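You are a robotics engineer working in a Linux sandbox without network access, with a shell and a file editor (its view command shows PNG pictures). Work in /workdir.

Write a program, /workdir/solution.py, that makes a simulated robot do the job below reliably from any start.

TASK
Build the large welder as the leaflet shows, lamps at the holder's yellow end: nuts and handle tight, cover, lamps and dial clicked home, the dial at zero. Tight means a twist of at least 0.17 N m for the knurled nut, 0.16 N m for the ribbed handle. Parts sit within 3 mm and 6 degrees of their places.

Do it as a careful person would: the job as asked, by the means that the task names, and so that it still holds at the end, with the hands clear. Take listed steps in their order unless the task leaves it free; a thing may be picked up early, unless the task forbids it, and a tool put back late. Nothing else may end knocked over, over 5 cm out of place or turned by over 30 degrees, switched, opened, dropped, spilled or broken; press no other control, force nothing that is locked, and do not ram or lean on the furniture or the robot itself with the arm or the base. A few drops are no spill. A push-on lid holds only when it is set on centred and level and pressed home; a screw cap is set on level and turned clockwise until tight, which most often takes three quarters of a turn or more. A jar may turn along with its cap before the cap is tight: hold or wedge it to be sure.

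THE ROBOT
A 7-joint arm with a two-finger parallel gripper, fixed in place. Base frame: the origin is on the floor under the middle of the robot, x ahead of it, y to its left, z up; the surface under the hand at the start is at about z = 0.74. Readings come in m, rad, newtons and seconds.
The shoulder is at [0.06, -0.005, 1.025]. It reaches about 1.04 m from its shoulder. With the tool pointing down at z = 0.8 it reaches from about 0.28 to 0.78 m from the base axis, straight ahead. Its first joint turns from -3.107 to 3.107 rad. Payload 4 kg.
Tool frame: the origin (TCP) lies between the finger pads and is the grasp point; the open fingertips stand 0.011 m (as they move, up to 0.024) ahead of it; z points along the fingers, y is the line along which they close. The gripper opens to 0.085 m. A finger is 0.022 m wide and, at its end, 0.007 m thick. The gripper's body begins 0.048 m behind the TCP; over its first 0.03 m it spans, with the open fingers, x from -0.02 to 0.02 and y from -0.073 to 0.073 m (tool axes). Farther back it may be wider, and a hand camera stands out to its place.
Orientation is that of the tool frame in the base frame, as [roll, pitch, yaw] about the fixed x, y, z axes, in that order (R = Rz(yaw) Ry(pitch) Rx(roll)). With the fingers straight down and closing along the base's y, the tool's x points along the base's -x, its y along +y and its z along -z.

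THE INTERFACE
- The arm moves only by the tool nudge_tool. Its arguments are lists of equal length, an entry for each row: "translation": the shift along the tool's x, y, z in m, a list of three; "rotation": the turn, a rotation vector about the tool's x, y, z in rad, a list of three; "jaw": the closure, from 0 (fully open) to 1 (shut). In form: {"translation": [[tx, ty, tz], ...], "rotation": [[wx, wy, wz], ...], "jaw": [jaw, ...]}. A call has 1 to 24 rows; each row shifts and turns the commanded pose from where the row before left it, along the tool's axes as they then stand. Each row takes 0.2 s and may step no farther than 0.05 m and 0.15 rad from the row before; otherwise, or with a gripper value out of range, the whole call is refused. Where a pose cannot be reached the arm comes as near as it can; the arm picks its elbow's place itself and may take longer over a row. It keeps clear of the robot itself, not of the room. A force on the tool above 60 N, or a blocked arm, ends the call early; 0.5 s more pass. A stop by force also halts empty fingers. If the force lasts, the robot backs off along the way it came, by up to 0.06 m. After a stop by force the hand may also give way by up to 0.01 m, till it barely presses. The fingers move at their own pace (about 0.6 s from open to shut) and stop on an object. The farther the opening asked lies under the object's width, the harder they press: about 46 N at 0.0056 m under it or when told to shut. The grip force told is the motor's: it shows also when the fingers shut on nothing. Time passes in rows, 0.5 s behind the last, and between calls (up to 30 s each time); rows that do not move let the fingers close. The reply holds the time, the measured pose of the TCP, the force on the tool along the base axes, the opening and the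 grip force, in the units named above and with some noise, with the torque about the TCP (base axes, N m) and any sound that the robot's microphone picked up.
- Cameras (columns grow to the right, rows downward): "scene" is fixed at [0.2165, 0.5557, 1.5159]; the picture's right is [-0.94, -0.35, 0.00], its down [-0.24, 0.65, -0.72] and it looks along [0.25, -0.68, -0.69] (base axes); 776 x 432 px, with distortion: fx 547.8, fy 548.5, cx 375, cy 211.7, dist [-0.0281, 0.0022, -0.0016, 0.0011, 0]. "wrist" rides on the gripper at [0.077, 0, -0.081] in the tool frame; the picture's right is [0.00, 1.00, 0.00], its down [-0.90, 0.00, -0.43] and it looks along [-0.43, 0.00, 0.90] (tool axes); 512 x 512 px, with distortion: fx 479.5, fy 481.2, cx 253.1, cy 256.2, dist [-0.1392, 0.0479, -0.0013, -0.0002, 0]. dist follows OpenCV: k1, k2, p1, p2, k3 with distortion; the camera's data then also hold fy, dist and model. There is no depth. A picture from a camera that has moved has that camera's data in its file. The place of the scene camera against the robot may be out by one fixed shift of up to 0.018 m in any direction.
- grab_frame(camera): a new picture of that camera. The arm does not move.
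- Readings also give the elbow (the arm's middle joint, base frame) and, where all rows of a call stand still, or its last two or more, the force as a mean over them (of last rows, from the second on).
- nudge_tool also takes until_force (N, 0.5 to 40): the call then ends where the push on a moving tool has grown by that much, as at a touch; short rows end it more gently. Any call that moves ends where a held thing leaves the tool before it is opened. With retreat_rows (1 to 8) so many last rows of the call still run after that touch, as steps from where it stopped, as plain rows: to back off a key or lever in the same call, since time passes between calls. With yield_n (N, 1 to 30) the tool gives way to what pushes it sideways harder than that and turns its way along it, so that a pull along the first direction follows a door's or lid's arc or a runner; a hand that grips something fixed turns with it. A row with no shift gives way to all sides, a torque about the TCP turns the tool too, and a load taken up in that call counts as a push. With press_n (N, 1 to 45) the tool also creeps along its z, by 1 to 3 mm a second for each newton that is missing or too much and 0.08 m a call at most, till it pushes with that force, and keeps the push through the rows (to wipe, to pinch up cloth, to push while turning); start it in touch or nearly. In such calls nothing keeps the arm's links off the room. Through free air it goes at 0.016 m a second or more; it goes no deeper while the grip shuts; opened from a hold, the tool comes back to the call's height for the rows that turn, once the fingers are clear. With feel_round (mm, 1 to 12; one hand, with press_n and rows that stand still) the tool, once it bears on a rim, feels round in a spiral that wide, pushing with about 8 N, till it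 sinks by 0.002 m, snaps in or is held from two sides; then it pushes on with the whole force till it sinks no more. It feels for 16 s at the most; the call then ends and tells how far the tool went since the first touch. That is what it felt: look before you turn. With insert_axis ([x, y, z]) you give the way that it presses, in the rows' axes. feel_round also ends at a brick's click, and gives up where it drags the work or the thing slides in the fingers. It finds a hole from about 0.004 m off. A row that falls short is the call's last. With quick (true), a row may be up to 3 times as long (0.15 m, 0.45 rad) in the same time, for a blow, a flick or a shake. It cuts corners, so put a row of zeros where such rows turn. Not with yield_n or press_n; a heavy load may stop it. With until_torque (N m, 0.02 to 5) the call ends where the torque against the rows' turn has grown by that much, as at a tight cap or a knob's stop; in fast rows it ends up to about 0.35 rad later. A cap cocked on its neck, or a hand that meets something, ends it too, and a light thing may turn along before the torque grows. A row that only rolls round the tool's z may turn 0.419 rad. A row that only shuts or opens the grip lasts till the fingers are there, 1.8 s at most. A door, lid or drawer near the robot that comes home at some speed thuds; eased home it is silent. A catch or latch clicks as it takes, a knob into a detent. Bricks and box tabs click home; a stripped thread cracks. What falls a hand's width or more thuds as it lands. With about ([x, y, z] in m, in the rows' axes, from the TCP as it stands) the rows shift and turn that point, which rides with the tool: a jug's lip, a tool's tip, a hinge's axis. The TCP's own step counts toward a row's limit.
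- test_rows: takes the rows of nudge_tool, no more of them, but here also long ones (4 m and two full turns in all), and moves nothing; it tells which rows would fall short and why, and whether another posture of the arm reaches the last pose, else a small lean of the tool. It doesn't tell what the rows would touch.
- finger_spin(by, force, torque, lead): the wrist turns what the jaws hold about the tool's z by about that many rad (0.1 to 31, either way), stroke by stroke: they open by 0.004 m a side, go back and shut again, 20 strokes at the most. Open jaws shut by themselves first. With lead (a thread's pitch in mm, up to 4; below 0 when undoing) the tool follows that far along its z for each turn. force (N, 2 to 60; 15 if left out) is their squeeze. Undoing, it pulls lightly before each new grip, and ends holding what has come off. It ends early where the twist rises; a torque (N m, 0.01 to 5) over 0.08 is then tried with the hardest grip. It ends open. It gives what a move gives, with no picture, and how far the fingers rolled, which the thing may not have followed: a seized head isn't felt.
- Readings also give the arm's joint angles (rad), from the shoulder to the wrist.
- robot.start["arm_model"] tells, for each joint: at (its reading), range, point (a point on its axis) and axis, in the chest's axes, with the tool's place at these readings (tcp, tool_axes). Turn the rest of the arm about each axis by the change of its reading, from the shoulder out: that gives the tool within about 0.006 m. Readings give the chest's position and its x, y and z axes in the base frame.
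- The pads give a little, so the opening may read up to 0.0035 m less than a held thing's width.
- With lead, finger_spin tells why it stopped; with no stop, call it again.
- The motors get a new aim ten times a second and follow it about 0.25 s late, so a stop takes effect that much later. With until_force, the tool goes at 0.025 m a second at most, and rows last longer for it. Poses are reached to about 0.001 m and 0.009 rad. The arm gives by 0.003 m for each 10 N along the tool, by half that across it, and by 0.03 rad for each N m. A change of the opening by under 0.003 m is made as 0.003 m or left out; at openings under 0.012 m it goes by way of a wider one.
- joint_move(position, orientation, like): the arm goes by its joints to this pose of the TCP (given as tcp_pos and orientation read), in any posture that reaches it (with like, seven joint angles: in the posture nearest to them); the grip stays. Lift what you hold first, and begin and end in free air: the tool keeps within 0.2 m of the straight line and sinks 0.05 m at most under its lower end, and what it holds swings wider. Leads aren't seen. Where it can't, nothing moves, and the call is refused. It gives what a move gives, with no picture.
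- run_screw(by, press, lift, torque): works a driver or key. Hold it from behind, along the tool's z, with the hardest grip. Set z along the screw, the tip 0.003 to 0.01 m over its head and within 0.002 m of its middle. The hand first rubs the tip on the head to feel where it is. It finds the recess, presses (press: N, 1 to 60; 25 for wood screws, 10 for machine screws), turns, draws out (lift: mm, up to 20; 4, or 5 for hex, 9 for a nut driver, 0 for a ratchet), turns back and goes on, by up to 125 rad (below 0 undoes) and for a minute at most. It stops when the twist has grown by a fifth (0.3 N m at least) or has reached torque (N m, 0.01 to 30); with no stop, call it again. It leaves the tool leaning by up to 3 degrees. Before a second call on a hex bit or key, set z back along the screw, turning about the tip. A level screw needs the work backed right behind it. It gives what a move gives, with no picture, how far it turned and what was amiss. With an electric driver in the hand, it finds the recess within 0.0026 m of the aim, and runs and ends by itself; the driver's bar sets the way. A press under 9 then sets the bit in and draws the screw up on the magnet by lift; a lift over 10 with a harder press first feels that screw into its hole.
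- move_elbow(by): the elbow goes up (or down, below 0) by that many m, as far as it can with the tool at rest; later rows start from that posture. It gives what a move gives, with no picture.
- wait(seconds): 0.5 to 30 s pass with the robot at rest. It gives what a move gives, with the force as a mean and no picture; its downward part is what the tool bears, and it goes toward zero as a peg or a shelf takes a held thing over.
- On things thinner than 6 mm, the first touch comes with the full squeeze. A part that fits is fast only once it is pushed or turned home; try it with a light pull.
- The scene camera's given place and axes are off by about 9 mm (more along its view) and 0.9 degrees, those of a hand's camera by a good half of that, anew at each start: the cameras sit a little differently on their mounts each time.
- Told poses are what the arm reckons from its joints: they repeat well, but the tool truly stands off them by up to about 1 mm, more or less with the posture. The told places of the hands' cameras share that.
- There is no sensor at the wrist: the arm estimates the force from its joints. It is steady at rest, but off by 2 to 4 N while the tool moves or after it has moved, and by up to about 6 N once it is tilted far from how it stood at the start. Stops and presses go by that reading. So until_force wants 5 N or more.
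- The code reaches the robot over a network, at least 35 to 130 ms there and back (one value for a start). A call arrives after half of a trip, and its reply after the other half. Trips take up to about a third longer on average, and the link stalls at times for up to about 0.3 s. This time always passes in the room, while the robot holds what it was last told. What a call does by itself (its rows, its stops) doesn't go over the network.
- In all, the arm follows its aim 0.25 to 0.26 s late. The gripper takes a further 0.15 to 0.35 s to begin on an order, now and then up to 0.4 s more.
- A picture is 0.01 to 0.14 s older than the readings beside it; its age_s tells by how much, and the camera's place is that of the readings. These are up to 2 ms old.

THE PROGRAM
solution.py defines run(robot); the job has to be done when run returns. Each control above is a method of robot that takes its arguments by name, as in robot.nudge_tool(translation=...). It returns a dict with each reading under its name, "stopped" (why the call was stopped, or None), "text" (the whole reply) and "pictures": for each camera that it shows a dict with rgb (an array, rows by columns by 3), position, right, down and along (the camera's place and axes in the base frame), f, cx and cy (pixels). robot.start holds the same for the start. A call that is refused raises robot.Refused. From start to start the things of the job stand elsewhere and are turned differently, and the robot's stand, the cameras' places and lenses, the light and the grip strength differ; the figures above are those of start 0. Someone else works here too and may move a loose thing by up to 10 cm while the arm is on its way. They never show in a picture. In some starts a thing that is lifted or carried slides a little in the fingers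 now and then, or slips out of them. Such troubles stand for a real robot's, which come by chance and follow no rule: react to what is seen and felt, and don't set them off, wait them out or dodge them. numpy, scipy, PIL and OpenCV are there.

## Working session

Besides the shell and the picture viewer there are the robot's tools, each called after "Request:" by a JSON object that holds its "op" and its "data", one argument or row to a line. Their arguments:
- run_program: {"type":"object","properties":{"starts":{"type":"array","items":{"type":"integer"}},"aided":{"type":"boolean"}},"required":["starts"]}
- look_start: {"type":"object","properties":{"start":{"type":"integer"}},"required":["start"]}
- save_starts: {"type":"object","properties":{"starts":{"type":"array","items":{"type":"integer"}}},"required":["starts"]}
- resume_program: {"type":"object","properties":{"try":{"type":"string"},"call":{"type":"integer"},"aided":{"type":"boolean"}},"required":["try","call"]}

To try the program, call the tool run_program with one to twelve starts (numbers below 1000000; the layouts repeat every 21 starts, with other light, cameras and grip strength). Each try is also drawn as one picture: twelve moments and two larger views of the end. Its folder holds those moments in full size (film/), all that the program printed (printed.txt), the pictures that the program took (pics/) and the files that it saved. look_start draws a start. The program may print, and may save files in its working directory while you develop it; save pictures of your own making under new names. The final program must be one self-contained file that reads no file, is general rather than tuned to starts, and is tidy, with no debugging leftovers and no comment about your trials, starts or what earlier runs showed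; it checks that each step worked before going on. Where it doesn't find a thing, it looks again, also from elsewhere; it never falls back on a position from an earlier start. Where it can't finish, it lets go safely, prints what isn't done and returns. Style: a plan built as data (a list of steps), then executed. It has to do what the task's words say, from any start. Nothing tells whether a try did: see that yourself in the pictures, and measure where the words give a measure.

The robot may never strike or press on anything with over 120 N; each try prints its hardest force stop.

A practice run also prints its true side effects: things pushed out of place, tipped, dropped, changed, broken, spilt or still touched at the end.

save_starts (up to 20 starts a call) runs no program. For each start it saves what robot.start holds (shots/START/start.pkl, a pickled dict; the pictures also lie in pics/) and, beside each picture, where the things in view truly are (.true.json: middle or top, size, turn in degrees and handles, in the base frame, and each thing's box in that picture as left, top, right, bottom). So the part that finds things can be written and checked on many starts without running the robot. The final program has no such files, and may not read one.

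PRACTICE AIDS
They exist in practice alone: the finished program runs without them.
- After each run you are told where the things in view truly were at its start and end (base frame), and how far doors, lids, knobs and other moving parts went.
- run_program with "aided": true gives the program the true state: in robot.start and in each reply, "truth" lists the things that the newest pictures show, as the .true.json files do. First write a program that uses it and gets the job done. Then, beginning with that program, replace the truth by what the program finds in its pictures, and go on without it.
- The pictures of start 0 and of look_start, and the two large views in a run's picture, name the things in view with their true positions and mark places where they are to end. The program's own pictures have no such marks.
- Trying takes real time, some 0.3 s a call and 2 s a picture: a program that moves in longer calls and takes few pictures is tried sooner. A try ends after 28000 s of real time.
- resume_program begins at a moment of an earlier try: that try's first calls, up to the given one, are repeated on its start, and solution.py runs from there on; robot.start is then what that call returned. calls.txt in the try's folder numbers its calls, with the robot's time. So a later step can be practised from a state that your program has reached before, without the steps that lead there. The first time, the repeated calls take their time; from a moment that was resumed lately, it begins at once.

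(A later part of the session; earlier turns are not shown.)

Request:
{"op": "run_program", "data": {
  "starts": [62,65,66,71,73,74,77,78,79,80,81,82],
  "aided": false
}}

```text
start 62: the program ran to its end; ended at 1711 s after 735 calls; force stops 0; side effects: none; picture: runs/026_start62/film.png
truly, at the start (base frame, m): large heating plate middle [0.612, 0.008, 0.805], turned -79.0 degrees; cartridge heater middle [0.63, -0.191, 0.772], turned -30.0 degrees; cartridge heater middle [0.644, -0.273, 0.772], turned 136.0 degrees; temperature probe middle [0.481, -0.278, 0.764], turned -166.0 degrees; ceramic spacer middle [0.371, 0.029, 0.752], turned -51.0 degrees; short spacer middle [0.775, 0.05, 0.747], turned 176.0 degrees; ceramic spacer middle [0.458, 0.066, 0.752], turned -7.0 degrees; short spacer middle [0.757, 0.192, 0.747], turned -172.0 degrees; heat shield middle [0.399, -0.054, 0.747], turned -18.0 degrees; mounting flange middle [0.432, -0.447, 0.747], turned -65.0 degrees; long-spindle thermostat middle [0.43, -0.273, 0.759], turned 83.0 degrees; finned cooler middle [0.672, -0.592, 0.748], turned -116.0 degrees; knurled nut middle [0.311, -0.554, 0.746], turned 119.0 degrees; knurled nut middle [0.563, -0.642, 0.746], turned 54.0 degrees; large welder cover middle [0.592, -0.46, 0.76], turned -118.0 degrees; red panel lamp middle [0.642, -0.106, 0.748], turned -92.0 degrees
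truly, at the end (base frame, m): large heating plate middle [0.55, -0.24, 0.813], turned -89.0 degrees; ceramic spacer middle [0.549, -0.185, 0.83], turned -64.0 degrees; heat shield middle [0.55, -0.24, 0.836], turned -89.0 degrees; mounting flange middle [0.551, -0.241, 0.865], turned -89.0 degrees; large welder cover middle [0.551, -0.241, 0.886], turned -89.0 degrees; red panel lamp middle [0.564, -0.182, 0.896], turned 56.0 degrees; white panel lamp middle [0.536, -0.182, 0.896], turned 39.0 degrees; heat dial middle [0.55, -0.214, 0.902], turned -91.0 degrees; ribbed handle middle [0.551, -0.265, 0.941], turned -78.0 degrees

start 65: the program ran to its end; ended at 1706 s after 742 calls; force stops 0; side effects: none; picture: runs/026_start65/film.png
truly, at the start (base frame, m): large heating plate middle [0.652, 0.113, 0.805], turned -97.0 degrees; cartridge heater middle [0.439, 0.001, 0.772], turned -133.0 degrees; cartridge heater middle [0.56, 0.283, 0.772], turned 108.0 degrees; temperature probe middle [0.761, -0.171, 0.764], turned 70.0 degrees; ceramic spacer middle [0.666, -0.076, 0.752], turned -6.0 degrees; short spacer middle [0.586, 0.06, 0.747], turned -109.0 degrees; ceramic spacer middle [0.41, 0.052, 0.752], turned -142.0 degrees; short spacer middle [0.865, 0.223, 0.747], turned -90.0 degrees; heat shield middle [0.524, 0.028, 0.747], turned -99.0 degrees; mounting flange middle [0.47, -0.323, 0.747], turned -145.0 degrees; long-spindle thermostat middle [0.349, -0.415, 0.759], turned 134.0 degrees; finned cooler middle [0.747, -0.472, 0.748], turned -65.0 degrees; knurled nut middle [0.512, -0.505, 0.746], turned 40.0 degrees; knurled nut middle [0.583, -0.528, 0.746], turned 20.0 degrees; large welder cover middle [0.669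, -0.311, 0.76], turned -104.0 degrees; red panel lamp middle [0.725, 0.012, 0.766], turned -90.0 degrees
truly, at the end (base frame, m): large heating plate middle [0.6, -0.141, 0.813], turned -89.0 degrees; ceramic spacer middle [0.6, -0.085, 0.83], turned 159.0 degrees; heat shield middle [0.6, -0.14, 0.836], turned -89.0 degrees; mounting flange middle [0.601, -0.14, 0.865], turned -89.0 degrees; large welder cover middle [0.601, -0.14, 0.886], turned -89.0 degrees; red panel lamp middle [0.614, -0.081, 0.896], turned -74.0 degrees; white panel lamp middle [0.586, -0.081, 0.896], turned -35.0 degrees; heat dial middle [0.601, -0.113, 0.902], turned -90.0 degrees; ribbed handle middle [0.601, -0.164, 0.941], turned -122.0 degrees

start 66: the program ran to its end; ended at 1691 s after 766 calls; force stops 0; side effects: none; picture: runs/026_start66/film.png
truly, at the start (base frame, m): large heating plate middle [0.585, 0.025, 0.805], turned -90.0 degrees; cartridge heater middle [0.465, -0.164, 0.772], turned 46.0 degrees; cartridge heater middle [0.449, 0.268, 0.772], turned 16.0 degrees; temperature probe middle [0.355, -0.045, 0.764], turned -162.0 degrees; ceramic spacer middle [0.745, 0.006, 0.752], turned -49.0 degrees; short spacer middle [0.574, 0.18, 0.747], turned -78.0 degrees; ceramic spacer middle [0.52, -0.049, 0.752], turned 161.0 degrees; short spacer middle [0.365, -0.184, 0.747], turned -130.0 degrees; heat shield middle [0.465, 0.054, 0.747], turned 158.0 degrees; mounting flange middle [0.465, -0.374, 0.747], turned -158.0 degrees; long-spindle thermostat middle [0.615, -0.472, 0.759], turned 35.0 degrees; finned cooler middle [0.46, -0.238, 0.748], turned -170.0 degrees; knurled nut middle [0.442, -0.457, 0.746], turned -81.0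 degrees; knurled nut middle [0.66, -0.542, 0.746], turned -84.0 degrees; large welder cover middle [0.692, -0.351, 0.76], turned -71.0 degrees; red panel lamp middle [0.753, -0.039, 0.748], turned -42.0 degrees
truly, at the end (base frame, m): large heating plate middle [0.55, -0.19, 0.813], turned -89.0 degrees; ceramic spacer middle [0.55, -0.246, 0.83], turned -33.0 degrees; heat shield middle [0.55, -0.19, 0.836], turned 90.0 degrees; mounting flange middle [0.55, -0.19, 0.865], turned -90.0 degrees; large welder cover middle [0.55, -0.19, 0.886], turned -90.0 degrees; white panel lamp middle [0.535, -0.131, 0.896], turned 37.0 degrees; heat dial middle [0.549, -0.163, 0.902], turned -90.0 degrees; ribbed handle middle [0.55, -0.214, 0.941], turned 30.0 degrees

start 71: the program ran to its end; ended at 1702 s after 724 calls; force stops 0; side effects: none; picture: runs/026_start71/film.png
truly, at the start (base frame, m): large heating plate middle [0.585, -0.025, 0.805], turned -90.0 degrees; cartridge heater middle [0.541, -0.096, 0.772], turned 172.0 degrees; cartridge heater middle [0.479, -0.253, 0.772], turned -114.0 degrees; temperature probe middle [0.581, -0.195, 0.77], turned -167.0 degrees; ceramic spacer middle [0.618, 0.104, 0.752], turned 7.0 degrees; short spacer middle [0.625, 0.041, 0.747], turned 80.0 degrees; ceramic spacer middle [0.41, 0.032, 0.752], turned -6.0 degrees; short spacer middle [0.548, -0.034, 0.747], turned 173.0 degrees; heat shield middle [0.392, -0.109, 0.747], turned -45.0 degrees; mounting flange middle [0.312, -0.544, 0.747], turned 79.0 degrees; long-spindle thermostat middle [0.413, -0.442, 0.759], turned -170.0 degrees; finned cooler middle [0.707, -0.687, 0.748], turned -51.0 degrees; knurled nut middle [0.613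, -0.501, 0.746], turned 179.0 degrees; knurled nut middle [0.443, -0.601, 0.746], turned -24.0 degrees; large welder cover middle [0.602, -0.4, 0.76], turned -13.0 degrees; red panel lamp middle [0.734, -0.088, 0.748], turned 124.0 degrees
truly, at the end (base frame, m): large heating plate middle [0.55, -0.24, 0.813], turned -89.0 degrees; heat shield middle [0.55, -0.24, 0.836], turned -90.0 degrees; mounting flange middle [0.551, -0.241, 0.865], turned -89.0 degrees; large welder cover middle [0.551, -0.24, 0.886], turned -89.0 degrees; red panel lamp middle [0.564, -0.181, 0.896], turned 52.0 degrees; white panel lamp middle [0.536, -0.182, 0.896], turned 80.0 degrees; heat dial middle [0.551, -0.213, 0.902], turned -88.0 degrees; ribbed handle middle [0.551, -0.264, 0.941], turned -148.0 degrees

start 73: the program ran to its end; ended at 1772 s after 761 calls; force stops 0; side effects: none; picture: runs/026_start73/film.png
truly, at the start (base frame, m): large heating plate middle [0.581, 0.064, 0.805], turned -91.0 degrees; cartridge heater middle [0.636, -0.089, 0.772], turned -35.0 degrees; cartridge heater middle [0.578, 0.248, 0.772], turned 63.0 degrees; temperature probe middle [0.449, 0.163, 0.764], turned 100.0 degrees; ceramic spacer middle [0.674, 0.218, 0.752], turned 150.0 degrees; short spacer middle [0.627, 0.072, 0.747], turned 3.0 degrees; ceramic spacer middle [0.735, 0.224, 0.752], turned -90.0 degrees; short spacer middle [0.793, 0.144, 0.747], turned -25.0 degrees; heat shield middle [0.468, 0.055, 0.747], turned -42.0 degrees; mounting flange middle [0.391, -0.294, 0.747], turned 56.0 degrees; long-spindle thermostat middle [0.425, -0.166, 0.759], turned -63.0 degrees; finned cooler middle [0.866, -0.475, 0.748], turned 54.0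 degrees; knurled nut middle [0.487, -0.54, 0.746], turned 161.0 degrees; knurled nut middle [0.519, -0.319, 0.746], turned 78.0 degrees; large welder cover middle [0.63, -0.283, 0.76], turned -125.0 degrees; red panel lamp middle [0.648, 0.003, 0.748], turned -98.0 degrees
truly, at the end (base frame, m): large heating plate middle [0.55, -0.141, 0.813], turned -89.0 degrees; ceramic spacer middle [0.55, -0.084, 0.83], turned -166.0 degrees; heat shield middle [0.55, -0.14, 0.836], turned -89.0 degrees; mounting flange middle [0.55, -0.14, 0.865], turned -89.0 degrees; large welder cover middle [0.55, -0.14, 0.886], turned -89.0 degrees; red panel lamp middle [0.564, -0.081, 0.896], turned 65.0 degrees; white panel lamp middle [0.536, -0.081, 0.896], turned -79.0 degrees; heat dial middle [0.55, -0.113, 0.902], turned -88.0 degrees; ribbed handle middle [0.551, -0.164, 0.941], turned -2.0 degrees

start 74: the program ran to its end; ended at 1566 s after 699 calls; force stops 0; side effects: none; picture: runs/026_start74/film.png
truly, at the start (base frame, m): large heating plate middle [0.567, 0.024, 0.805], turned -89.0 degrees; cartridge heater middle [0.604, -0.188, 0.772], turned 52.0 degrees; cartridge heater middle [0.726, 0.028, 0.772], turned -99.0 degrees; ceramic spacer middle [0.353, -0.103, 0.752], turned -150.0 degrees; short spacer middle [0.684, 0.183, 0.747], turned -5.0 degrees; ceramic spacer middle [0.723, -0.037, 0.752], turned -159.0 degrees; short spacer middle [0.46, 0.079, 0.747], turned -31.0 degrees; heat shield middle [0.419, 0.005, 0.747], turned -2.0 degrees; mounting flange middle [0.438, -0.399, 0.747], turned -163.0 degrees; long-spindle thermostat middle [0.446, -0.118, 0.759], turned 176.0 degrees; finned cooler middle [0.417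, -0.179, 0.748], turned -70.0 degrees; knurled nut middle [0.495, -0.48, 0.746], turned -109.0 degrees; knurled nut middle [0.553, -0.591, 0.746], turned 68.0 degrees; large welder cover middle [0.678, -0.302, 0.76], turned -117.0 degrees; red panel lamp middle [0.626, -0.087, 0.748], turned -87.0 degrees; white panel lamp middle [0.755, -0.111, 0.748], turned -1.0 degrees
truly, at the end (base frame, m): large heating plate middle [0.55, -0.191, 0.813], turned -90.0 degrees; ceramic spacer middle [0.55, -0.247, 0.83], turned 141.0 degrees; heat shield middle [0.55, -0.191, 0.836], turned -90.0 degrees; mounting flange middle [0.55, -0.191, 0.865], turned -90.0 degrees; large welder cover middle [0.55, -0.191, 0.886], turned -90.0 degrees; red panel lamp middle [0.564, -0.132, 0.896], turned 19.0 degrees; white panel lamp middle [0.536, -0.133, 0.896], turned -44.0 degrees; heat dial middle [0.55, -0.164, 0.902], turned -90.0 degrees; ribbed handle middle [0.55, -0.215, 0.941], turned -90.0 degrees

start 77: the program ran to its end; ended at 1702 s after 761 calls; force stops 0; side effects: none; picture: runs/026_start77/film.png
truly, at the start (base frame, m): large heating plate middle [0.578, 0.087, 0.805], turned -85.0 degrees; cartridge heater middle [0.364, 0.213, 0.772], turned 36.0 degrees; cartridge heater middle [0.778, 0.1, 0.772], turned -79.0 degrees; temperature probe middle [0.682, 0.268, 0.764], turned 55.0 degrees; ceramic spacer middle [0.635, 0.213, 0.752], turned -81.0 degrees; short spacer middle [0.455, 0.119, 0.747], turned -94.0 degrees; ceramic spacer middle [0.427, 0.254, 0.752], turned -7.0 degrees; short spacer middle [0.523, 0.193, 0.747], turned -168.0 degrees; heat shield middle [0.432, -0.02, 0.747], turned -124.0 degrees;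 mounting flange middle [0.447, -0.277, 0.747], turned -48.0 degrees; long-spindle thermostat middle [0.461, -0.123, 0.759], turned 7.0 degrees; finned cooler middle [0.338, -0.451, 0.748], turned 89.0 degrees; knurled nut middle [0.544, -0.575, 0.746], turned 119.0 degrees; knurled nut middle [0.41, -0.477, 0.746], turned 21.0 degrees; large welder cover middle [0.664, -0.34, 0.76], turned 98.0 degrees; red panel lamp middle [0.637, 0.028, 0.748], turned -93.0 degrees
truly, at the end (base frame, m): large heating plate middle [0.55, -0.141, 0.813], turned -89.0 degrees; ceramic spacer middle [0.55, -0.084, 0.83], turned -97.0 degrees; heat shield middle [0.55, -0.141, 0.836], turned 90.0 degrees; mounting flange middle [0.55, -0.141, 0.865], turned -90.0 degrees; large welder cover middle [0.55, -0.141, 0.886], turned -90.0 degrees; red panel lamp middle [0.564, -0.082, 0.896], turned 64.0 degrees; white panel lamp middle [0.536, -0.082, 0.896], turned -25.0 degrees; heat dial middle [0.55, -0.114, 0.902], turned -89.0 degrees; ribbed handle middle [0.55, -0.165, 0.941], turned -59.0 degrees

start 78: the program ran to its end; ended at 1716 s after 728 calls; force stops 0; side effects: none; picture: runs/026_start78/film.png
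truly, at the start (base frame, m): large heating plate middle [0.515, 0.083, 0.805], turned -58.0 degrees; cartridge heater middle [0.721, 0.282, 0.772], turned -142.0 degrees; cartridge heater middle [0.611, 0.021, 0.772], turned 179.0 degrees; temperature probe middle [0.566, -0.015, 0.764], turned 140.0 degrees; ceramic spacer middle [0.79, 0.165, 0.752], turned 65.0 degrees; short spacer middle [0.605, 0.14, 0.747], turned 176.0 degrees; ceramic spacer middle [0.545, 0.292, 0.752], turned 172.0 degrees; short spacer middle [0.593, 0.23, 0.747], turned 126.0 degrees; heat shield middle [0.44, -0.044, 0.747], turned 3.0 degrees; mounting flange middle [0.401, -0.353, 0.747], turned 86.0 degrees; long-spindle thermostat middle [0.444, -0.159, 0.759], turned -161.0 degrees; finned cooler middle [0.664, -0.134, 0.748], turned 46.0 degrees; knurled nut middle [0.377, -0.511, 0.746], turned -78.0 degrees; knurled nut middle [0.588, -0.493, 0.746], turned -152.0 degrees; large welder cover middle [0.649, -0.26, 0.76], turned -81.0 degrees; red panel lamp middle [0.58, 0.131, 0.752], turned 159.0 degrees
truly, at the end (base frame, m): large heating plate middle [0.55, -0.14, 0.813], turned -89.0 degrees; heat shield middle [0.55, -0.14, 0.836], turned -90.0 degrees; mounting flange middle [0.55, -0.14, 0.865], turned -90.0 degrees; large welder cover middle [0.55, -0.14, 0.886], turned -89.0 degrees; red panel lamp middle [0.564, -0.081, 0.896], turned 34.0 degrees; white panel lamp middle [0.536, -0.081, 0.896], turned -82.0 degrees; heat dial middle [0.55, -0.113, 0.902], turned -89.0 degrees; ribbed handle middle [0.55, -0.164, 0.941], turned -78.0 degrees

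start 79: the program ran to its end; ended at 1763 s after 784 calls; force stops 0; side effects: none; picture: runs/026_start79/film.png
truly, at the start (base frame, m): large heating plate middle [0.534, 0.009, 0.805], turned -90.0 degrees; cartridge heater middle [0.705, -0.104, 0.772], turned 163.0 degrees; cartridge heater middle [0.617, -0.203, 0.772], turned 66.0 degrees; temperature probe middle [0.609, -0.259, 0.764], turned -178.0 degrees; ceramic spacer middle [0.539, -0.108, 0.752], turned 89.0 degrees; short spacer middle [0.631, -0.028, 0.747], turned 94.0 degrees; ceramic spacer middle [0.39, -0.156, 0.752], turned -28.0 degrees; short spacer middle [0.612, 0.067, 0.747], turned 10.0 degrees; heat shield middle [0.411, -0.284, 0.747], turned 37.0 degrees; mounting flange middle [0.435, -0.448, 0.747], turned -26.0 degrees; long-spindle thermostat middle [0.69, -0.239, 0.759], turned 75.0 degrees; finned cooler middle [0.683, -0.32, 0.748], turned 82.0 degrees; knurled nut middle [0.374, -0.556, 0.746], turned -87.0 degrees; knurled nut middle [0.671, -0.591, 0.746], turned 126.0 degrees; large welder cover middle [0.592, -0.458, 0.76], turned -72.0 degrees; white panel lamp middle [0.706, -0.148, 0.748], turned 56.0 degrees
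truly, at the end (base frame, m): large heating plate middle [0.55, -0.239, 0.813], turned -89.0 degrees; ceramic spacer middle [0.55, -0.296, 0.83], turned -16.0 degrees; heat shield middle [0.55, -0.239, 0.836], turned -89.0 degrees; mounting flange middle [0.551, -0.239, 0.865], turned -89.0 degrees; large welder cover middle [0.551, -0.239, 0.886], turned -89.0 degrees; red panel lamp middle [0.564, -0.18, 0.896], turned 9.0 degrees; white panel lamp middle [0.536, -0.181, 0.896], turned 80.0 degrees; heat dial middle [0.551, -0.212, 0.902], turned -86.0 degrees; ribbed handle middle [0.551, -0.263, 0.941], turned -121.0 degrees

start 80: the program ran to its end; ended at 1692 s after 733 calls; force stops 0; side effects: none; picture: runs/026_start80/film.png
truly, at the start (base frame, m): large heating plate middle [0.665, -0.002, 0.805], turned -89.0 degrees; cartridge heater middle [0.67, 0.129, 0.772], turned -159.0 degrees; cartridge heater middle [0.817, 0.1, 0.772], turned -44.0 degrees; temperature probe middle [0.472, 0.011, 0.764], turned -73.0 degrees; ceramic spacer middle [0.523, -0.061, 0.752], turned -41.0 degrees; short spacer middle [0.761, -0.15, 0.747], turned -45.0 degrees; ceramic spacer middle [0.573, 0.041, 0.752], turned 131.0 degrees; short spacer middle [0.729, 0.174, 0.747], turned -81.0 degrees; heat shield middle [0.479, -0.232, 0.747], turned -88.0 degrees; mounting flange middle [0.467, -0.475, 0.747], turned -75.0 degrees; long-spindle thermostat middle [0.369, -0.288, 0.759], turned 130.0 degrees; finned cooler middle [0.712, -0.214, 0.748], turned 78.0 degrees; knurled nut middle [0.584, -0.471, 0.746], turned -18.0 degrees; knurled nut middle [0.591, -0.556, 0.746], turned -3.0 degrees; large welder cover middle [0.722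, -0.343, 0.76], turned -117.0 degrees; red panel lamp middle [0.725, -0.038, 0.766], turned -90.0 degrees
truly, at the end (base frame, m): large heating plate middle [0.6, -0.189, 0.813], turned -89.0 degrees; ceramic spacer middle [0.599, -0.133, 0.83], turned 72.0 degrees; heat shield middle [0.599, -0.189, 0.836], turned -89.0 degrees; mounting flange middle [0.601, -0.189, 0.865], turned -89.0 degrees; large welder cover middle [0.601, -0.189, 0.886], turned -90.0 degrees; red panel lamp middle [0.614, -0.13, 0.896], turned -75.0 degrees; white panel lamp middle [0.586, -0.13, 0.896], turned -88.0 degrees; heat dial middle [0.601, -0.162, 0.902], turned -91.0 degrees; ribbed handle middle [0.601, -0.213, 0.941], turned 110.0 degrees

start 81: the program ran to its end; ended at 1618 s after 693 calls; force stops 0; side effects: none; picture: runs/026_start81/film.png
truly, at the start (base frame, m): large heating plate middle [0.614, 0.115, 0.805], turned -105.0 degrees; cartridge heater middle [0.713, 0.212, 0.772], turned -97.0 degrees; cartridge heater middle [0.575, -0.058, 0.778], turned 121.0 degrees; temperature probe middle [0.792, -0.12, 0.764], turned -48.0 degrees; ceramic spacer middle [0.879, 0.283, 0.752], turned -113.0 degrees; short spacer middle [0.769, -0.163, 0.747], turned 39.0 degrees; ceramic spacer middle [0.827, 0.158, 0.752], turned 171.0 degrees; short spacer middle [0.791, -0.002, 0.747], turned -12.0 degrees; heat shield middle [0.475, -0.002, 0.747], turned 175.0 degrees; mounting flange middle [0.434, -0.247, 0.747], turned -165.0 degrees; long-spindle thermostat middle [0.496, -0.1, 0.759], turned -174.0 degrees; finned cooler middle [0.734, -0.112, 0.748], turned -158.0 degrees; knurled nut middle [0.522, -0.365, 0.746], turned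 123.0 degrees; knurled nut middle [0.587, -0.387, 0.746], turned 14.0 degrees; large welder cover middle [0.666, -0.264, 0.76], turned -125.0 degrees; red panel lamp middle [0.681, 0.112, 0.748], turned -49.0 degrees
truly, at the end (base frame, m): large heating plate middle [0.6, -0.14, 0.813], turned 90.0 degrees; ceramic spacer middle [0.599, -0.085, 0.83], turned 173.0 degrees; heat shield middle [0.599, -0.14, 0.836], turned 90.0 degrees; mounting flange middle [0.6, -0.14, 0.865], turned -90.0 degrees; large welder cover middle [0.6, -0.14, 0.886], turned -90.0 degrees; red panel lamp middle [0.613, -0.081, 0.896], turned 60.0 degrees; white panel lamp middle [0.585, -0.081, 0.896], turned -91.0 degrees; heat dial middle [0.6, -0.113, 0.902], turned -91.0 degrees; ribbed handle middle [0.6, -0.164, 0.941], turned -97.0 degrees

start 82: the program ran to its end; ended at 1852 s after 773 calls; force stops 0; side effects: none; picture: runs/026_start82/film.png
truly, at the start (base frame, m): large heating plate middle [0.617, 0.1, 0.805], turned -114.0 degrees; cartridge heater middle [0.703, 0.252, 0.772], turned -71.0 degrees; cartridge heater middle [0.68, -0.146, 0.772], turned -93.0 degrees; temperature probe middle [0.501, -0.113, 0.764], turned 141.0 degrees; ceramic spacer middle [0.781, 0.111, 0.752], turned 89.0 degrees; short spacer middle [0.507, 0.015, 0.747], turned -138.0 degrees; ceramic spacer middle [0.535, 0.076, 0.752], turned -156.0 degrees; short spacer middle [0.76, 0.304, 0.747], turned -64.0 degrees; heat shield middle [0.373, 0.021, 0.747], turned -84.0 degrees; mounting flange middle [0.439, -0.192, 0.747], turned -90.0 degrees; long-spindle thermostat middle [0.744, -0.148, 0.759], turned 143.0 degrees; finned cooler middle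 [0.75, -0.306, 0.748], turned 29.0 degrees; knurled nut middle [0.454, -0.438, 0.746], turned -76.0 degrees; knurled nut middle [0.423, -0.51, 0.746], turned -34.0 degrees; large welder cover middle [0.56, -0.311, 0.76], turned 64.0 degrees; red panel lamp middle [0.756, -0.008, 0.748], turned -167.0 degrees
truly, at the end (base frame, m): large heating plate middle [0.6, -0.09, 0.813], turned -90.0 degrees; ceramic spacer middle [0.599, -0.034, 0.83], turned 145.0 degrees; heat shield middle [0.599, -0.09, 0.836], turned -90.0 degrees; mounting flange middle [0.6, -0.09, 0.865], turned -90.0 degrees; large welder cover middle [0.6, -0.09, 0.886], turned -90.0 degrees; red panel lamp middle [0.613, -0.031, 0.896], turned 37.0 degrees; white panel lamp middle [0.585, -0.031, 0.896], turned -82.0 degrees; heat dial middle [0.6, -0.063, 0.902], turned -89.0 degrees; ribbed handle middle [0.6, -0.114, 0.941], turned 31.0 degrees
```

```bash
cd /workdir; for d in runs/026_*; do echo "## ${d##*start} printed=[$(cat $d/printed.txt | head -c 200)] checks=$(grep -c ' check' $d/log.txt) snaps=$(grep -c 'heard snap' $d/log.txt) tight=$(grep -c 'torque asked' $d/log.txt) stage=$(grep -c STAGE $d/log.txt) $(tail -1 $d/log.txt)"; grep -E "TROUBLE|STOP|SOUGHT|heard (pop|thud|cr)|RAKE|ROUGH|FELT|TURN|refused|SLID" $d/log.txt | cut -c1-125; done
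```

```text
## 62 printed=[] checks=19 snaps=4 tight=5 stage=5  735 1711 END cpu 201
 443 1057   FELT [2.1 -0.1 -0.6 | -3 -9 -17] [-1.6 -1.   6.7] 
 579 1311   SOUGHT white lamp (412.6 -321.9 747.9) yaw -120.3 lean 90.0 s 0.70
 665 1491   RAKE handle (751.6 -656.9 756.2) yaw -174.9 lean 90.0 s 0.77 [-62.9 -30.6   0. ] lean 57
 673 1512   SOUGHT handle (739.5 -680.0 757.5) yaw 173.5 lean 90.0 s 0.78
## 65 printed=[] checks=19 snaps=4 tight=4 stage=4  742 1706 END cpu 158
 201  338   TROUBLE the heat shield has moved
 206  346   SOUGHT heat shield (479.7 -44.7 747.6) yaw 80.1 lean 0.0 s 0.74
 388  792   EXTRA heard thud
 388  792   STOP stopped in row 5: the held thing left the tool; the commanded pose is  [-63.0 -270.5 1.0 | -1 -1 -457] [-1.1
 388  792   TROUBLE the hand was stopped on its way
 394  803   SOUGHT knurled nut (545.6 -478.8 746.2) yaw 0.0 lean 0.0 s 0.78
 470 1104   SLID? [0.4 -0.0 1.1 | 0 -22 -0] e 0.74 was 0.73
 476 1126   FELT [0.8 -0.3 -0.7 | 0 -4 -14] [-1.5 -0.2  7.1] 
 497 1169   SLID? [-0.6 -0.1 -1.4 | 0 -112 -0] e 0.75 was 0.67
 503 1192   FELT [0.9 0.5 1.2 | -8 -1 7] [-3.6 -6.3  6.8] 
## 66 printed=[] checks=19 snaps=4 tight=4 stage=7  766 1691 END cpu 212
 309  492   TROUBLE the mounting flange has moved
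 314  499   SOUGHT mounting flange (389.1 -372.0 747.5) yaw -157.9 lean 0.0 s 0.92
 488 1099   FELT [0.7 0.2 -0.4 | -0 -5 1] [-1.6 -1.7  6.6] 
 590 1265   SOUGHT white lamp (327.1 -471.1 748.2) yaw 120.0 lean 90.0 s 0.71
 607 1303   SOUGHT white lamp (369.7 -366.6 747.9) yaw -151.1 lean 90.0 s 0.68
## 71 printed=[] checks=20 snaps=4 tight=4 stage=4  724 1702 END cpu 186
  59  106   SLID? [0.0 -0.2 3.2 | -0 -1 -0] e 0.65 was 0.63
 305  504   SLID? [0.1 0.0 1.8 | 0 -14 -0] e 0.80 was 0.79
 348  727   TROUBLE the first nut isn't fast
 460 1096   FELT [1.9 -0.4 -0.9 | -5 4 1] [-2.1  2.3  7.6] 
 488 1162   FELT [1.5 -0.1 1.8 | -11 3 -19] [-2.5 -1.5  6.5] 
 583 1337   SOUGHT white lamp (407.5 -318.7 747.8) yaw -120.6 lean 90.0 s 0.66
## 73 printed=[] checks=19 snaps=4 tight=4 stage=5  761 1772 END cpu 175
  58  101   STOP stopped in row 6: the held thing left the tool; the commanded pose is  [0.4 -0.3 -0.2 | 1 2 -1] [0.2 1.4 0.6
  58  101   TROUBLE the heating plate slipped out of the fingers
 179  300   SLID? [-0.5 -0.0 -1.2 | 0 -9 -0] e 0.66 was 0.67
 229  381   SLID? [-0.5 -0.1 -0.4 | 0 -19 -0] e 0.62 was 0.73
 442 1058   SLID? [0.3 0.1 1.1 | -0 -29 0] e 0.70 was 0.68
 449 1082   FELT [1.4 1.1 -0.6 | -10 -9 9] [-1.2 -1.4  8.1] 
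 593 1366   SOUGHT white lamp (507.8 100.5 747.7) yaw 85.8 lean 90.0 s 0.48
 643 1474   SOUGHT red lamp (513.1 99.8 748.8) yaw 90.7 lean 90.0 s 0.51
 684 1543   EXTRA heard thud
 684 1543   STOP stopped in row 18: the held thing left the tool; the commanded pose is [63.2 -49.6 -21.1 | 111 -652 -628] [-
 684 1543   TROUBLE the hand was stopped on its way
 690 1554   SOUGHT handle (566.9 -362.9 756.2) yaw 128.0 lean 90.0 s 0.70
## 74 printed=[] checks=19 snaps=4 tight=4 stage=4  699 1566 END cpu 173
 441 1016   FELT [-0.1 -0.1 -0.3 | 0 -5 10] [ 1.8 -1.8  5.8] 
## 77 printed=[] checks=19 snaps=4 tight=6 stage=4  761 1702 END cpu 190
 435 1029   SOUGHT thermostat (732.0 362.9 751.2) yaw -11.8 lean 95.8 s 0.00
 435 1029   TROUBLE the thermostat isn't to be found
 494 1149   FELT [0.9 -0.3 -0.6 | -10 4 17] [-1.6 -3.3  7.2] 
 612 1354   SOUGHT white lamp (514.2 98.7 748.1) yaw 91.1 lean 90.0 s 0.65
## 78 printed=[] checks=19 snaps=4 tight=5 stage=5  728 1716 END cpu 225
 200  338   TROUBLE the heat shield has moved
 205  344   SOUGHT heat shield (386.2 -6.3 747.4) yaw 1.9 lean 0.0 s 0.70
## 79 printed=[] checks=19 snaps=4 tight=5 stage=6  784 1763 END cpu 204
 478 1094   FELT [0.2 -0.1 -0.3 | -5 -1 15] [-0.1  0.5  7.7] 
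 574 1268   SLID? [0.4 0.0 -1.6 | -0 -3 -0] e 0.73 was 0.75
 663 1456   SOUGHT red lamp (412.7 -318.9 748.4) yaw -120.1 lean 90.0 s 0.66
 721 1552   SLID? [-2.4 0.1 -2.6 | -0 -73 0] e 0.73 was 0.75
 726 1561   STOP  [-1.1 -1.4 -88.7 | -5 2 -10] [ 0.2 -1.  -6. ]
 727 1562   STOP  [0.5 0.4 -101.5 | -5 -5 -7] [ 1.8  0.3 -5. ]
 728 1563   STOP  [-0.4 -0.1 -95.0 | -1 -2 -9] [ 1.4 -0.2 -5.9]
 729 1564   STOP  [-1.9 -1.8 -86.2 | -7 -7 -10] [ 1.6  0.6 -5.4]
 730 1564   STOP  [0.2 -0.8 -78.6 | 1 2 -5] [-0.2 -0.3 -6. ]
 731 1565   STOP  [-1.0 -0.8 -70.4 | -7 -8 -12] [ 0.5 -0.7 -5.4]
 732 1566   STOP  [-0.5 -0.7 -63.4 | 0 -0 -9] [ 0.4 -0.3 -4.7]
 734 1577   STOP  [-5.2 5.2 1.6 | -3 75 -121] [ 0.1  0.2 -7.5]
 736 1587   STOP  [-5.1 8.1 1.2 | 3 87 -123] [ 1.1 -0.5 -7.7]
 736 1587   TROUBLE the hand was stopped on its way
## 80 printed=[] checks=19 snaps=4 tight=5 stage=4  733 1692 END cpu 160
 442 1055   FELT [1.8 -0.1 -0.2 | -2 -2 -2] [-1.9 -1.7  8.6] 
 464 1109   SLID? [0.2 0.1 3.0 | 0 -18 0] e 0.76 was 0.70
 471 1133   FELT [3.0 -0.7 4.4 | 2 -34 5] [ 0.  -1.6  8.9] 
 483 1161   FELT [3.6 -0.5 3.7 | 3 -39 -18] [ 1.  -4.2  9.1] 
 495 1189   FELT [2.7 1.4 -0.1 | -0 2 1] [ 0.  -1.2  7.4] 
 516 1223   SLID? [0.1 0.1 1.5 | 0 5 0] e 0.64 was 0.61
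## 81 printed=[] checks=19 snaps=4 tight=5 stage=3  693 1618 END cpu 174
  61  108   SLID? [0.1 0.2 2.7 | -0 0 -0] e 0.60 was 0.46
 184  313   SLID? [0.1 0.0 -1.8 | -0 -11 0] e 0.76 was 0.73
 424 1037   SLID? [-1.8 -0.0 -0.1 | 0 2 -0] e 0.76 was 0.62
 429 1059   FELT [1.8 -0.4 1.8 | -5 -4 -15] [-0.1 -2.3  4.6] 
 457 1128   FELT [-0.1 -3.1 -0.7 | 11 -5 11] [0.5 3.2 6.7] 
 535 1250   STAGE white lamp (518.8 40.9 747.5) yaw -31.3 lean 90.0 s 0.00 ROUGH
 552 1288   SOUGHT white lamp (512.7 45.0 749.2) yaw -1.7 lean 90.0 s 0.68
 570 1328   SOUGHT white lamp (516.3 40.9 748.4) yaw 89.0 lean 90.0 s 0.69
## 82 printed=[] checks=19 snaps=4 tight=5 stage=3  773 1852 END cpu 329
  59  103   SLID? [2.2 0.1 4.8 | 0 13 0] e 0.53 was 0.58
 419 1015   SLID? [0.2 -0.0 2.2 | 0 -11 -0] e 0.77 was 0.72
 425 1037   FELT [0.2 -0.3 -0.4 | 2 -2 -26] [-1.1  3.7  6.3] 
 446 1075   SLID? [0.9 -0.0 -1.9 | 0 -7 0] e 0.78 was 0.73
 452 1098   FELT [1.0 1.2 1.7 | -3 17 -18] [-1.2  2.1  5.4] 
 474 1134   SLID? [-0.6 0.0 2.7 | -0 -19 -0] e 0.69 was 0.70
 509 1207   EXTRA heard thud
 509 1207   STOP stopped in row 14: the held thing left the tool; the commanded pose is [94.5 -141.4 -12.6 | -349 -349 1282] 
 509 1207   TROUBLE the hand was stopped on its way
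 515 1217   SOUGHT dial (611.6 -148.1 794.1) yaw -8.9 lean 100.5 s 0.73
 519 1231   SOUGHT dial (611.9 -147.1 790.7) yaw 2.6 lean 105.3 s 0.69
 523 1250   TROUBLE the dial can't be gripped where it is
 530 1298   SOUGHT dial (612.3 -142.6 786.9) yaw 9.6 lean 99.7 s 0.69
 530 1298   TROUBLE the dial can't be gripped where it is
 535 1334   SOUGHT dial (521.4 5.5 748.0) yaw -6.3 lean 177.0 s 0.53
 543 1356   SOUGHT dial (521.4 5.5 748.5) yaw -6.3 lean 177.0 s 0.00
 543 1356   TROUBLE the dial isn't to be found
 634 1504   SOUGHT white lamp (497.7 149.5 747.7) yaw 89.9 lean 90.0 s 0.64
```

View /workdir/runs/026_start62/film.png

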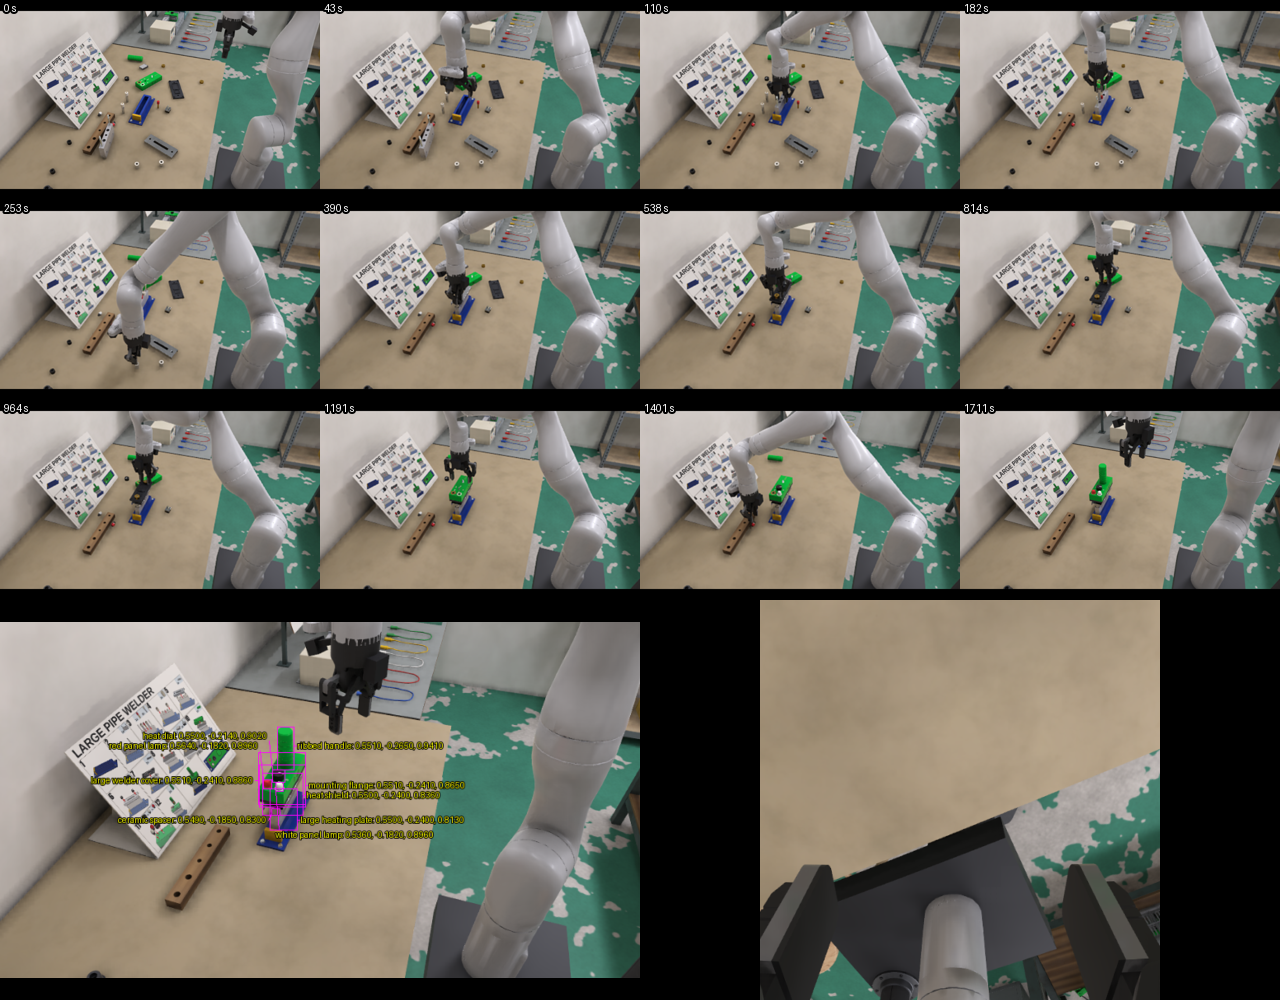

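```bash
cd /workdir; for d in runs/026_*; do echo "${d##*start}: $(awk '/== /{if(n)printf "%s n=%d sum=%.1f last=%s z=%s | ", name,n,s,last,z; n=0;s=0;last="";name=$4} / spin /{n++; s+=$4; if($0~/torque asked/) last=last" T"$4; match($0,/\[[^]]*\]/); z=substr($0,RSTART,RLENGTH)}' $d/log.txt)"; done; echo; sed -n '/== first nut/,/== second nut/p' runs/026_start71/log.txt | cut -c1-130 | head -50
```

```text
62: first n=16 sum=37.8 last= T0.192 z=[ 0.4  1.1 -1.2] | second n=17 sum=39.0 last= T1.204 T0.035 z=[-0.9  1.3  0. ] | handle n=9 sum=18.8 last= T1.99 T0.035 z=[-0.9 -0.6 -4.6] | 
65: first n=16 sum=37.8 last= T0.192 z=[-1.   0.3  0. ] | second n=17 sum=40.2 last= T0.035 z=[-2.   3.6  0.8] | handle n=9 sum=18.5 last= T1.606 T0.017 z=[ 0.2  0.  -3.5] | 
66: first n=16 sum=37.8 last= T0.192 z=[ 0.   0.1 -0.3] | second n=16 sum=38.0 last= T0.471 z=[-0.2 -0.4  0.8] | handle n=9 sum=18.6 last= T1.606 T0.035 z=[-0.4 -0.8 -4.5] | 
71: first n=17 sum=38.0 last= T0.192 z=[0.9 0.1 0.1] | second n=16 sum=38.0 last= T0.209 z=[ 0.1 -0.1 -1.3] | handle n=9 sum=18.4 last= T1.606 T0.035 z=[-0.4  0.3 -4.1] | 
73: first n=16 sum=37.8 last= T0.209 z=[ 0.1  1.1 -1.8] | second n=16 sum=38.0 last= T0.192 z=[-0.6  0.  -0.1] | handle n=9 sum=18.5 last= T1.606 T0.035 z=[-0.3  0.1 -3.9] | 
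74: first n=16 sum=37.8 last= T0.192 z=[ 0.3  1.  -1.7] | second n=16 sum=37.8 last= T0.209 z=[ 0.5  0.9 -0.1] | handle n=9 sum=18.8 last= T1.99 T0.035 z=[-0.6  1.1 -3.9] | 
77: first n=17 sum=38.6 last= T0.733 T0.297 z=[ 0.2 -0.4 -0.6] | second n=17 sum=39.0 last= T1.204 T0.035 z=[-1.2  0.1 -0.7] | handle n=9 sum=18.6 last= T1.606 T0.035 z=[ 0.   0.6 -3.9] | 
78: first n=17 sum=38.2 last= T0.559 T0.035 z=[-0.2 -0.6 -0.6] | second n=16 sum=38.0 last= T0.192 z=[-0.1  0.3 -2.2] | handle n=9 sum=18.7 last= T1.606 T0.035 z=[-1.3 -0.7 -4.7] | 
79: first n=17 sum=38.3 last= T0.733 T0.035 z=[ 0.7  0.6 -1.1] | second n=16 sum=38.2 last= T0.384 z=[-1.   0.8  0.2] | handle n=9 sum=18.6 last= T1.606 T0.035 z=[-0.1  0.1 -4.1] | 
80: first n=17 sum=38.4 last= T0.559 T0.035 z=[ 0.4  0.3 -1.3] | second n=16 sum=37.9 last= T0.192 z=[ 0.2  0.1 -0.5] | handle n=9 sum=18.7 last= T1.588 T0.035 z=[-0.9 -1.2 -4.5] | 
81: first n=16 sum=38.0 last= T0.471 z=[-0.1  0.1 -1.4] | second n=17 sum=39.0 last= T1.204 T0.035 z=[-1.1  0.   0.1] | handle n=9 sum=18.5 last= T1.606 T0.017 z=[-0.6 -0.6 -3.8] | 
82: first n=17 sum=38.4 last= T0.646 T0.035 z=[-0.3  0.6 -0.5] | second n=16 sum=37.9 last= T0.192 z=[-0.1 -0.2 -1.9] | handle n=9 sum=18.7 last= T1.972 T0.035 z=[-0.3 -0.3 -4.5] | 

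 292  484 == first nut cpu 80 [-0.38, 0.79, 0.07, 0.96, 0.02, 1.54, 0.43]
 296  491   seen knurled nut (442.4 -601.4 746.6) yaw 0.0 lean 0.0 s 0.86 [0.2 -0.1 0.6 | 0 0 0] 
 298  493   last 1.00 e0.80 [-0.2 0.3 0.0 | 0 0 0] lean 0
 301  498   gripped 20.8/21.8 44N [-0.7 -0.1 -0.1 | 0 -0 -2]
 302  498   hand [-0.4 -0.0 0.0 | -0 -0 -0] skew [ 0.8 -0.  -1.1] e 0.79
 305  504   hand [0.0 0.0 2.0  e 0.80
 305  504   SLID? [0.1 0.0 1.8 | 0 -14 -0] e 0.80 was 0.79
 305  504   base [0.7 -0.0 0.0 | 0 -0 -3] wide arm [0.2 0.2 0.1 | 1 0 -1]
 307  506   hand [0.0 0.0 0.0  e 0.80
 307  506   base [0.0 0.0 0.0 | 0 -0 0]  arm [-0.2 0.2 0.4 | 1 0 -0]
 310  511   down 5.8 [-0.2 0.2 5.8 | 0 -2 -1] [0.2 0.9 1.1]
 312  518   spin 1.379 2  [ 0.6  0.4 -0.3] [0.36, -1.09] 32.0
 314  532   spin 2.601 2  [ 0.4 -0.2 -0.4] [0.38, -1.08] 32.0
 316  546   spin 2.601 2  [ 0.8  0.1 -0.5] [0.38, -1.06] 32.5
 318  559   spin 2.601 2  [ 0.2 -0.5 -0.6] [0.4, -1.08] 32.8
 320  573   spin 2.601 2  [ 0.3  0.3 -0.5] [0.4, -1.06] 32.8
 322  587   spin 2.601 2  [ 0.3 -0.4 -0.7] [0.41, -1.06] 32.8
 324  600   spin 2.601 2  [0.6 0.2 0. ] [0.42, -1.06] 32.5
 326  614   spin 2.601 2  [-0.5 -0.6 -1.2] [0.42, -1.05] 32.0
 328  628   spin 2.601 2  [-0.2  0.  -1. ] [0.42, -1.06] 32.0
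 330  642   spin 2.601 2  [-0.8 -0.5 -0.4] [0.42, -1.05] 32.0
 332  656   spin 2.601 2  [-0.6  0.  -0.5] [0.42, -1.05] 32.5
 334  669   spin 2.601 2  [-0.7  0.1 -0.9] [0.43, -1.05] 32.5
 336  683   spin 2.601 2  [-0.4  0.1 -0.8] [0.43, -1.05] 32.5
 338  697   spin 2.601 2  [-1.   1.  -0.9] [0.43, -1.05] 32.5
 340  710   spin 2.601 2  [ 0.5  0.9 -0.2] [0.43, -1.05] 32.5
 342  718   spin 0.0 0 re shut, and hold nothing [-0.9  0.3  1.5] [-0.24, 1.18] 0.0
 348  727   rebase plate [-0.1 0.0 0.0 | -0 0 -8]
 348  727   rebase flange [-0.2 0.3 0.0 | 0 0 6]
 348  727   check [78.  80.3] [-0.2 -0.2 0.1 | 0 0 -0]
 348  727   TROUBLE the first nut isn't fast
 353  740   seen knurled nut (550.6 -184.2 872.7) yaw -90.5 lean 0.0 s 0.82 [0.3 -0.1 0.7 | 0 0 -0] 
 355  748   last 0.91 e0.81 [-0.1 0.1 0.0 | 0 0 -0] lean 0
 358  754   gripped 20.8/21.8 45N [-0.2 -0.1 -0.8 | -0 -3 2]
 359  754   hand [-0.1 -0.0 0.0 | -0 0 0] skew [ 0.6 -0.  -0.8] e 0.78
 360  766   spin 0.192 2 e to the torque asked for [0.9 0.1 0.1] [0.09, -0.09] 32.0
 366  774   rebase plate [-0.2 0.4 0.0 | -0 -0 11]
 366  774   rebase flange [-0.2 0.0 0.0 | 0 0 2]
 366  774   check [78.6 80.5] [-0.1 -0.4 0.6 | -0 -0 0]
 366  774 == second nut cpu 95 [-0.44, 0.79, -0.08, 0.94, 0.12, 1.56, 0.37]
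```

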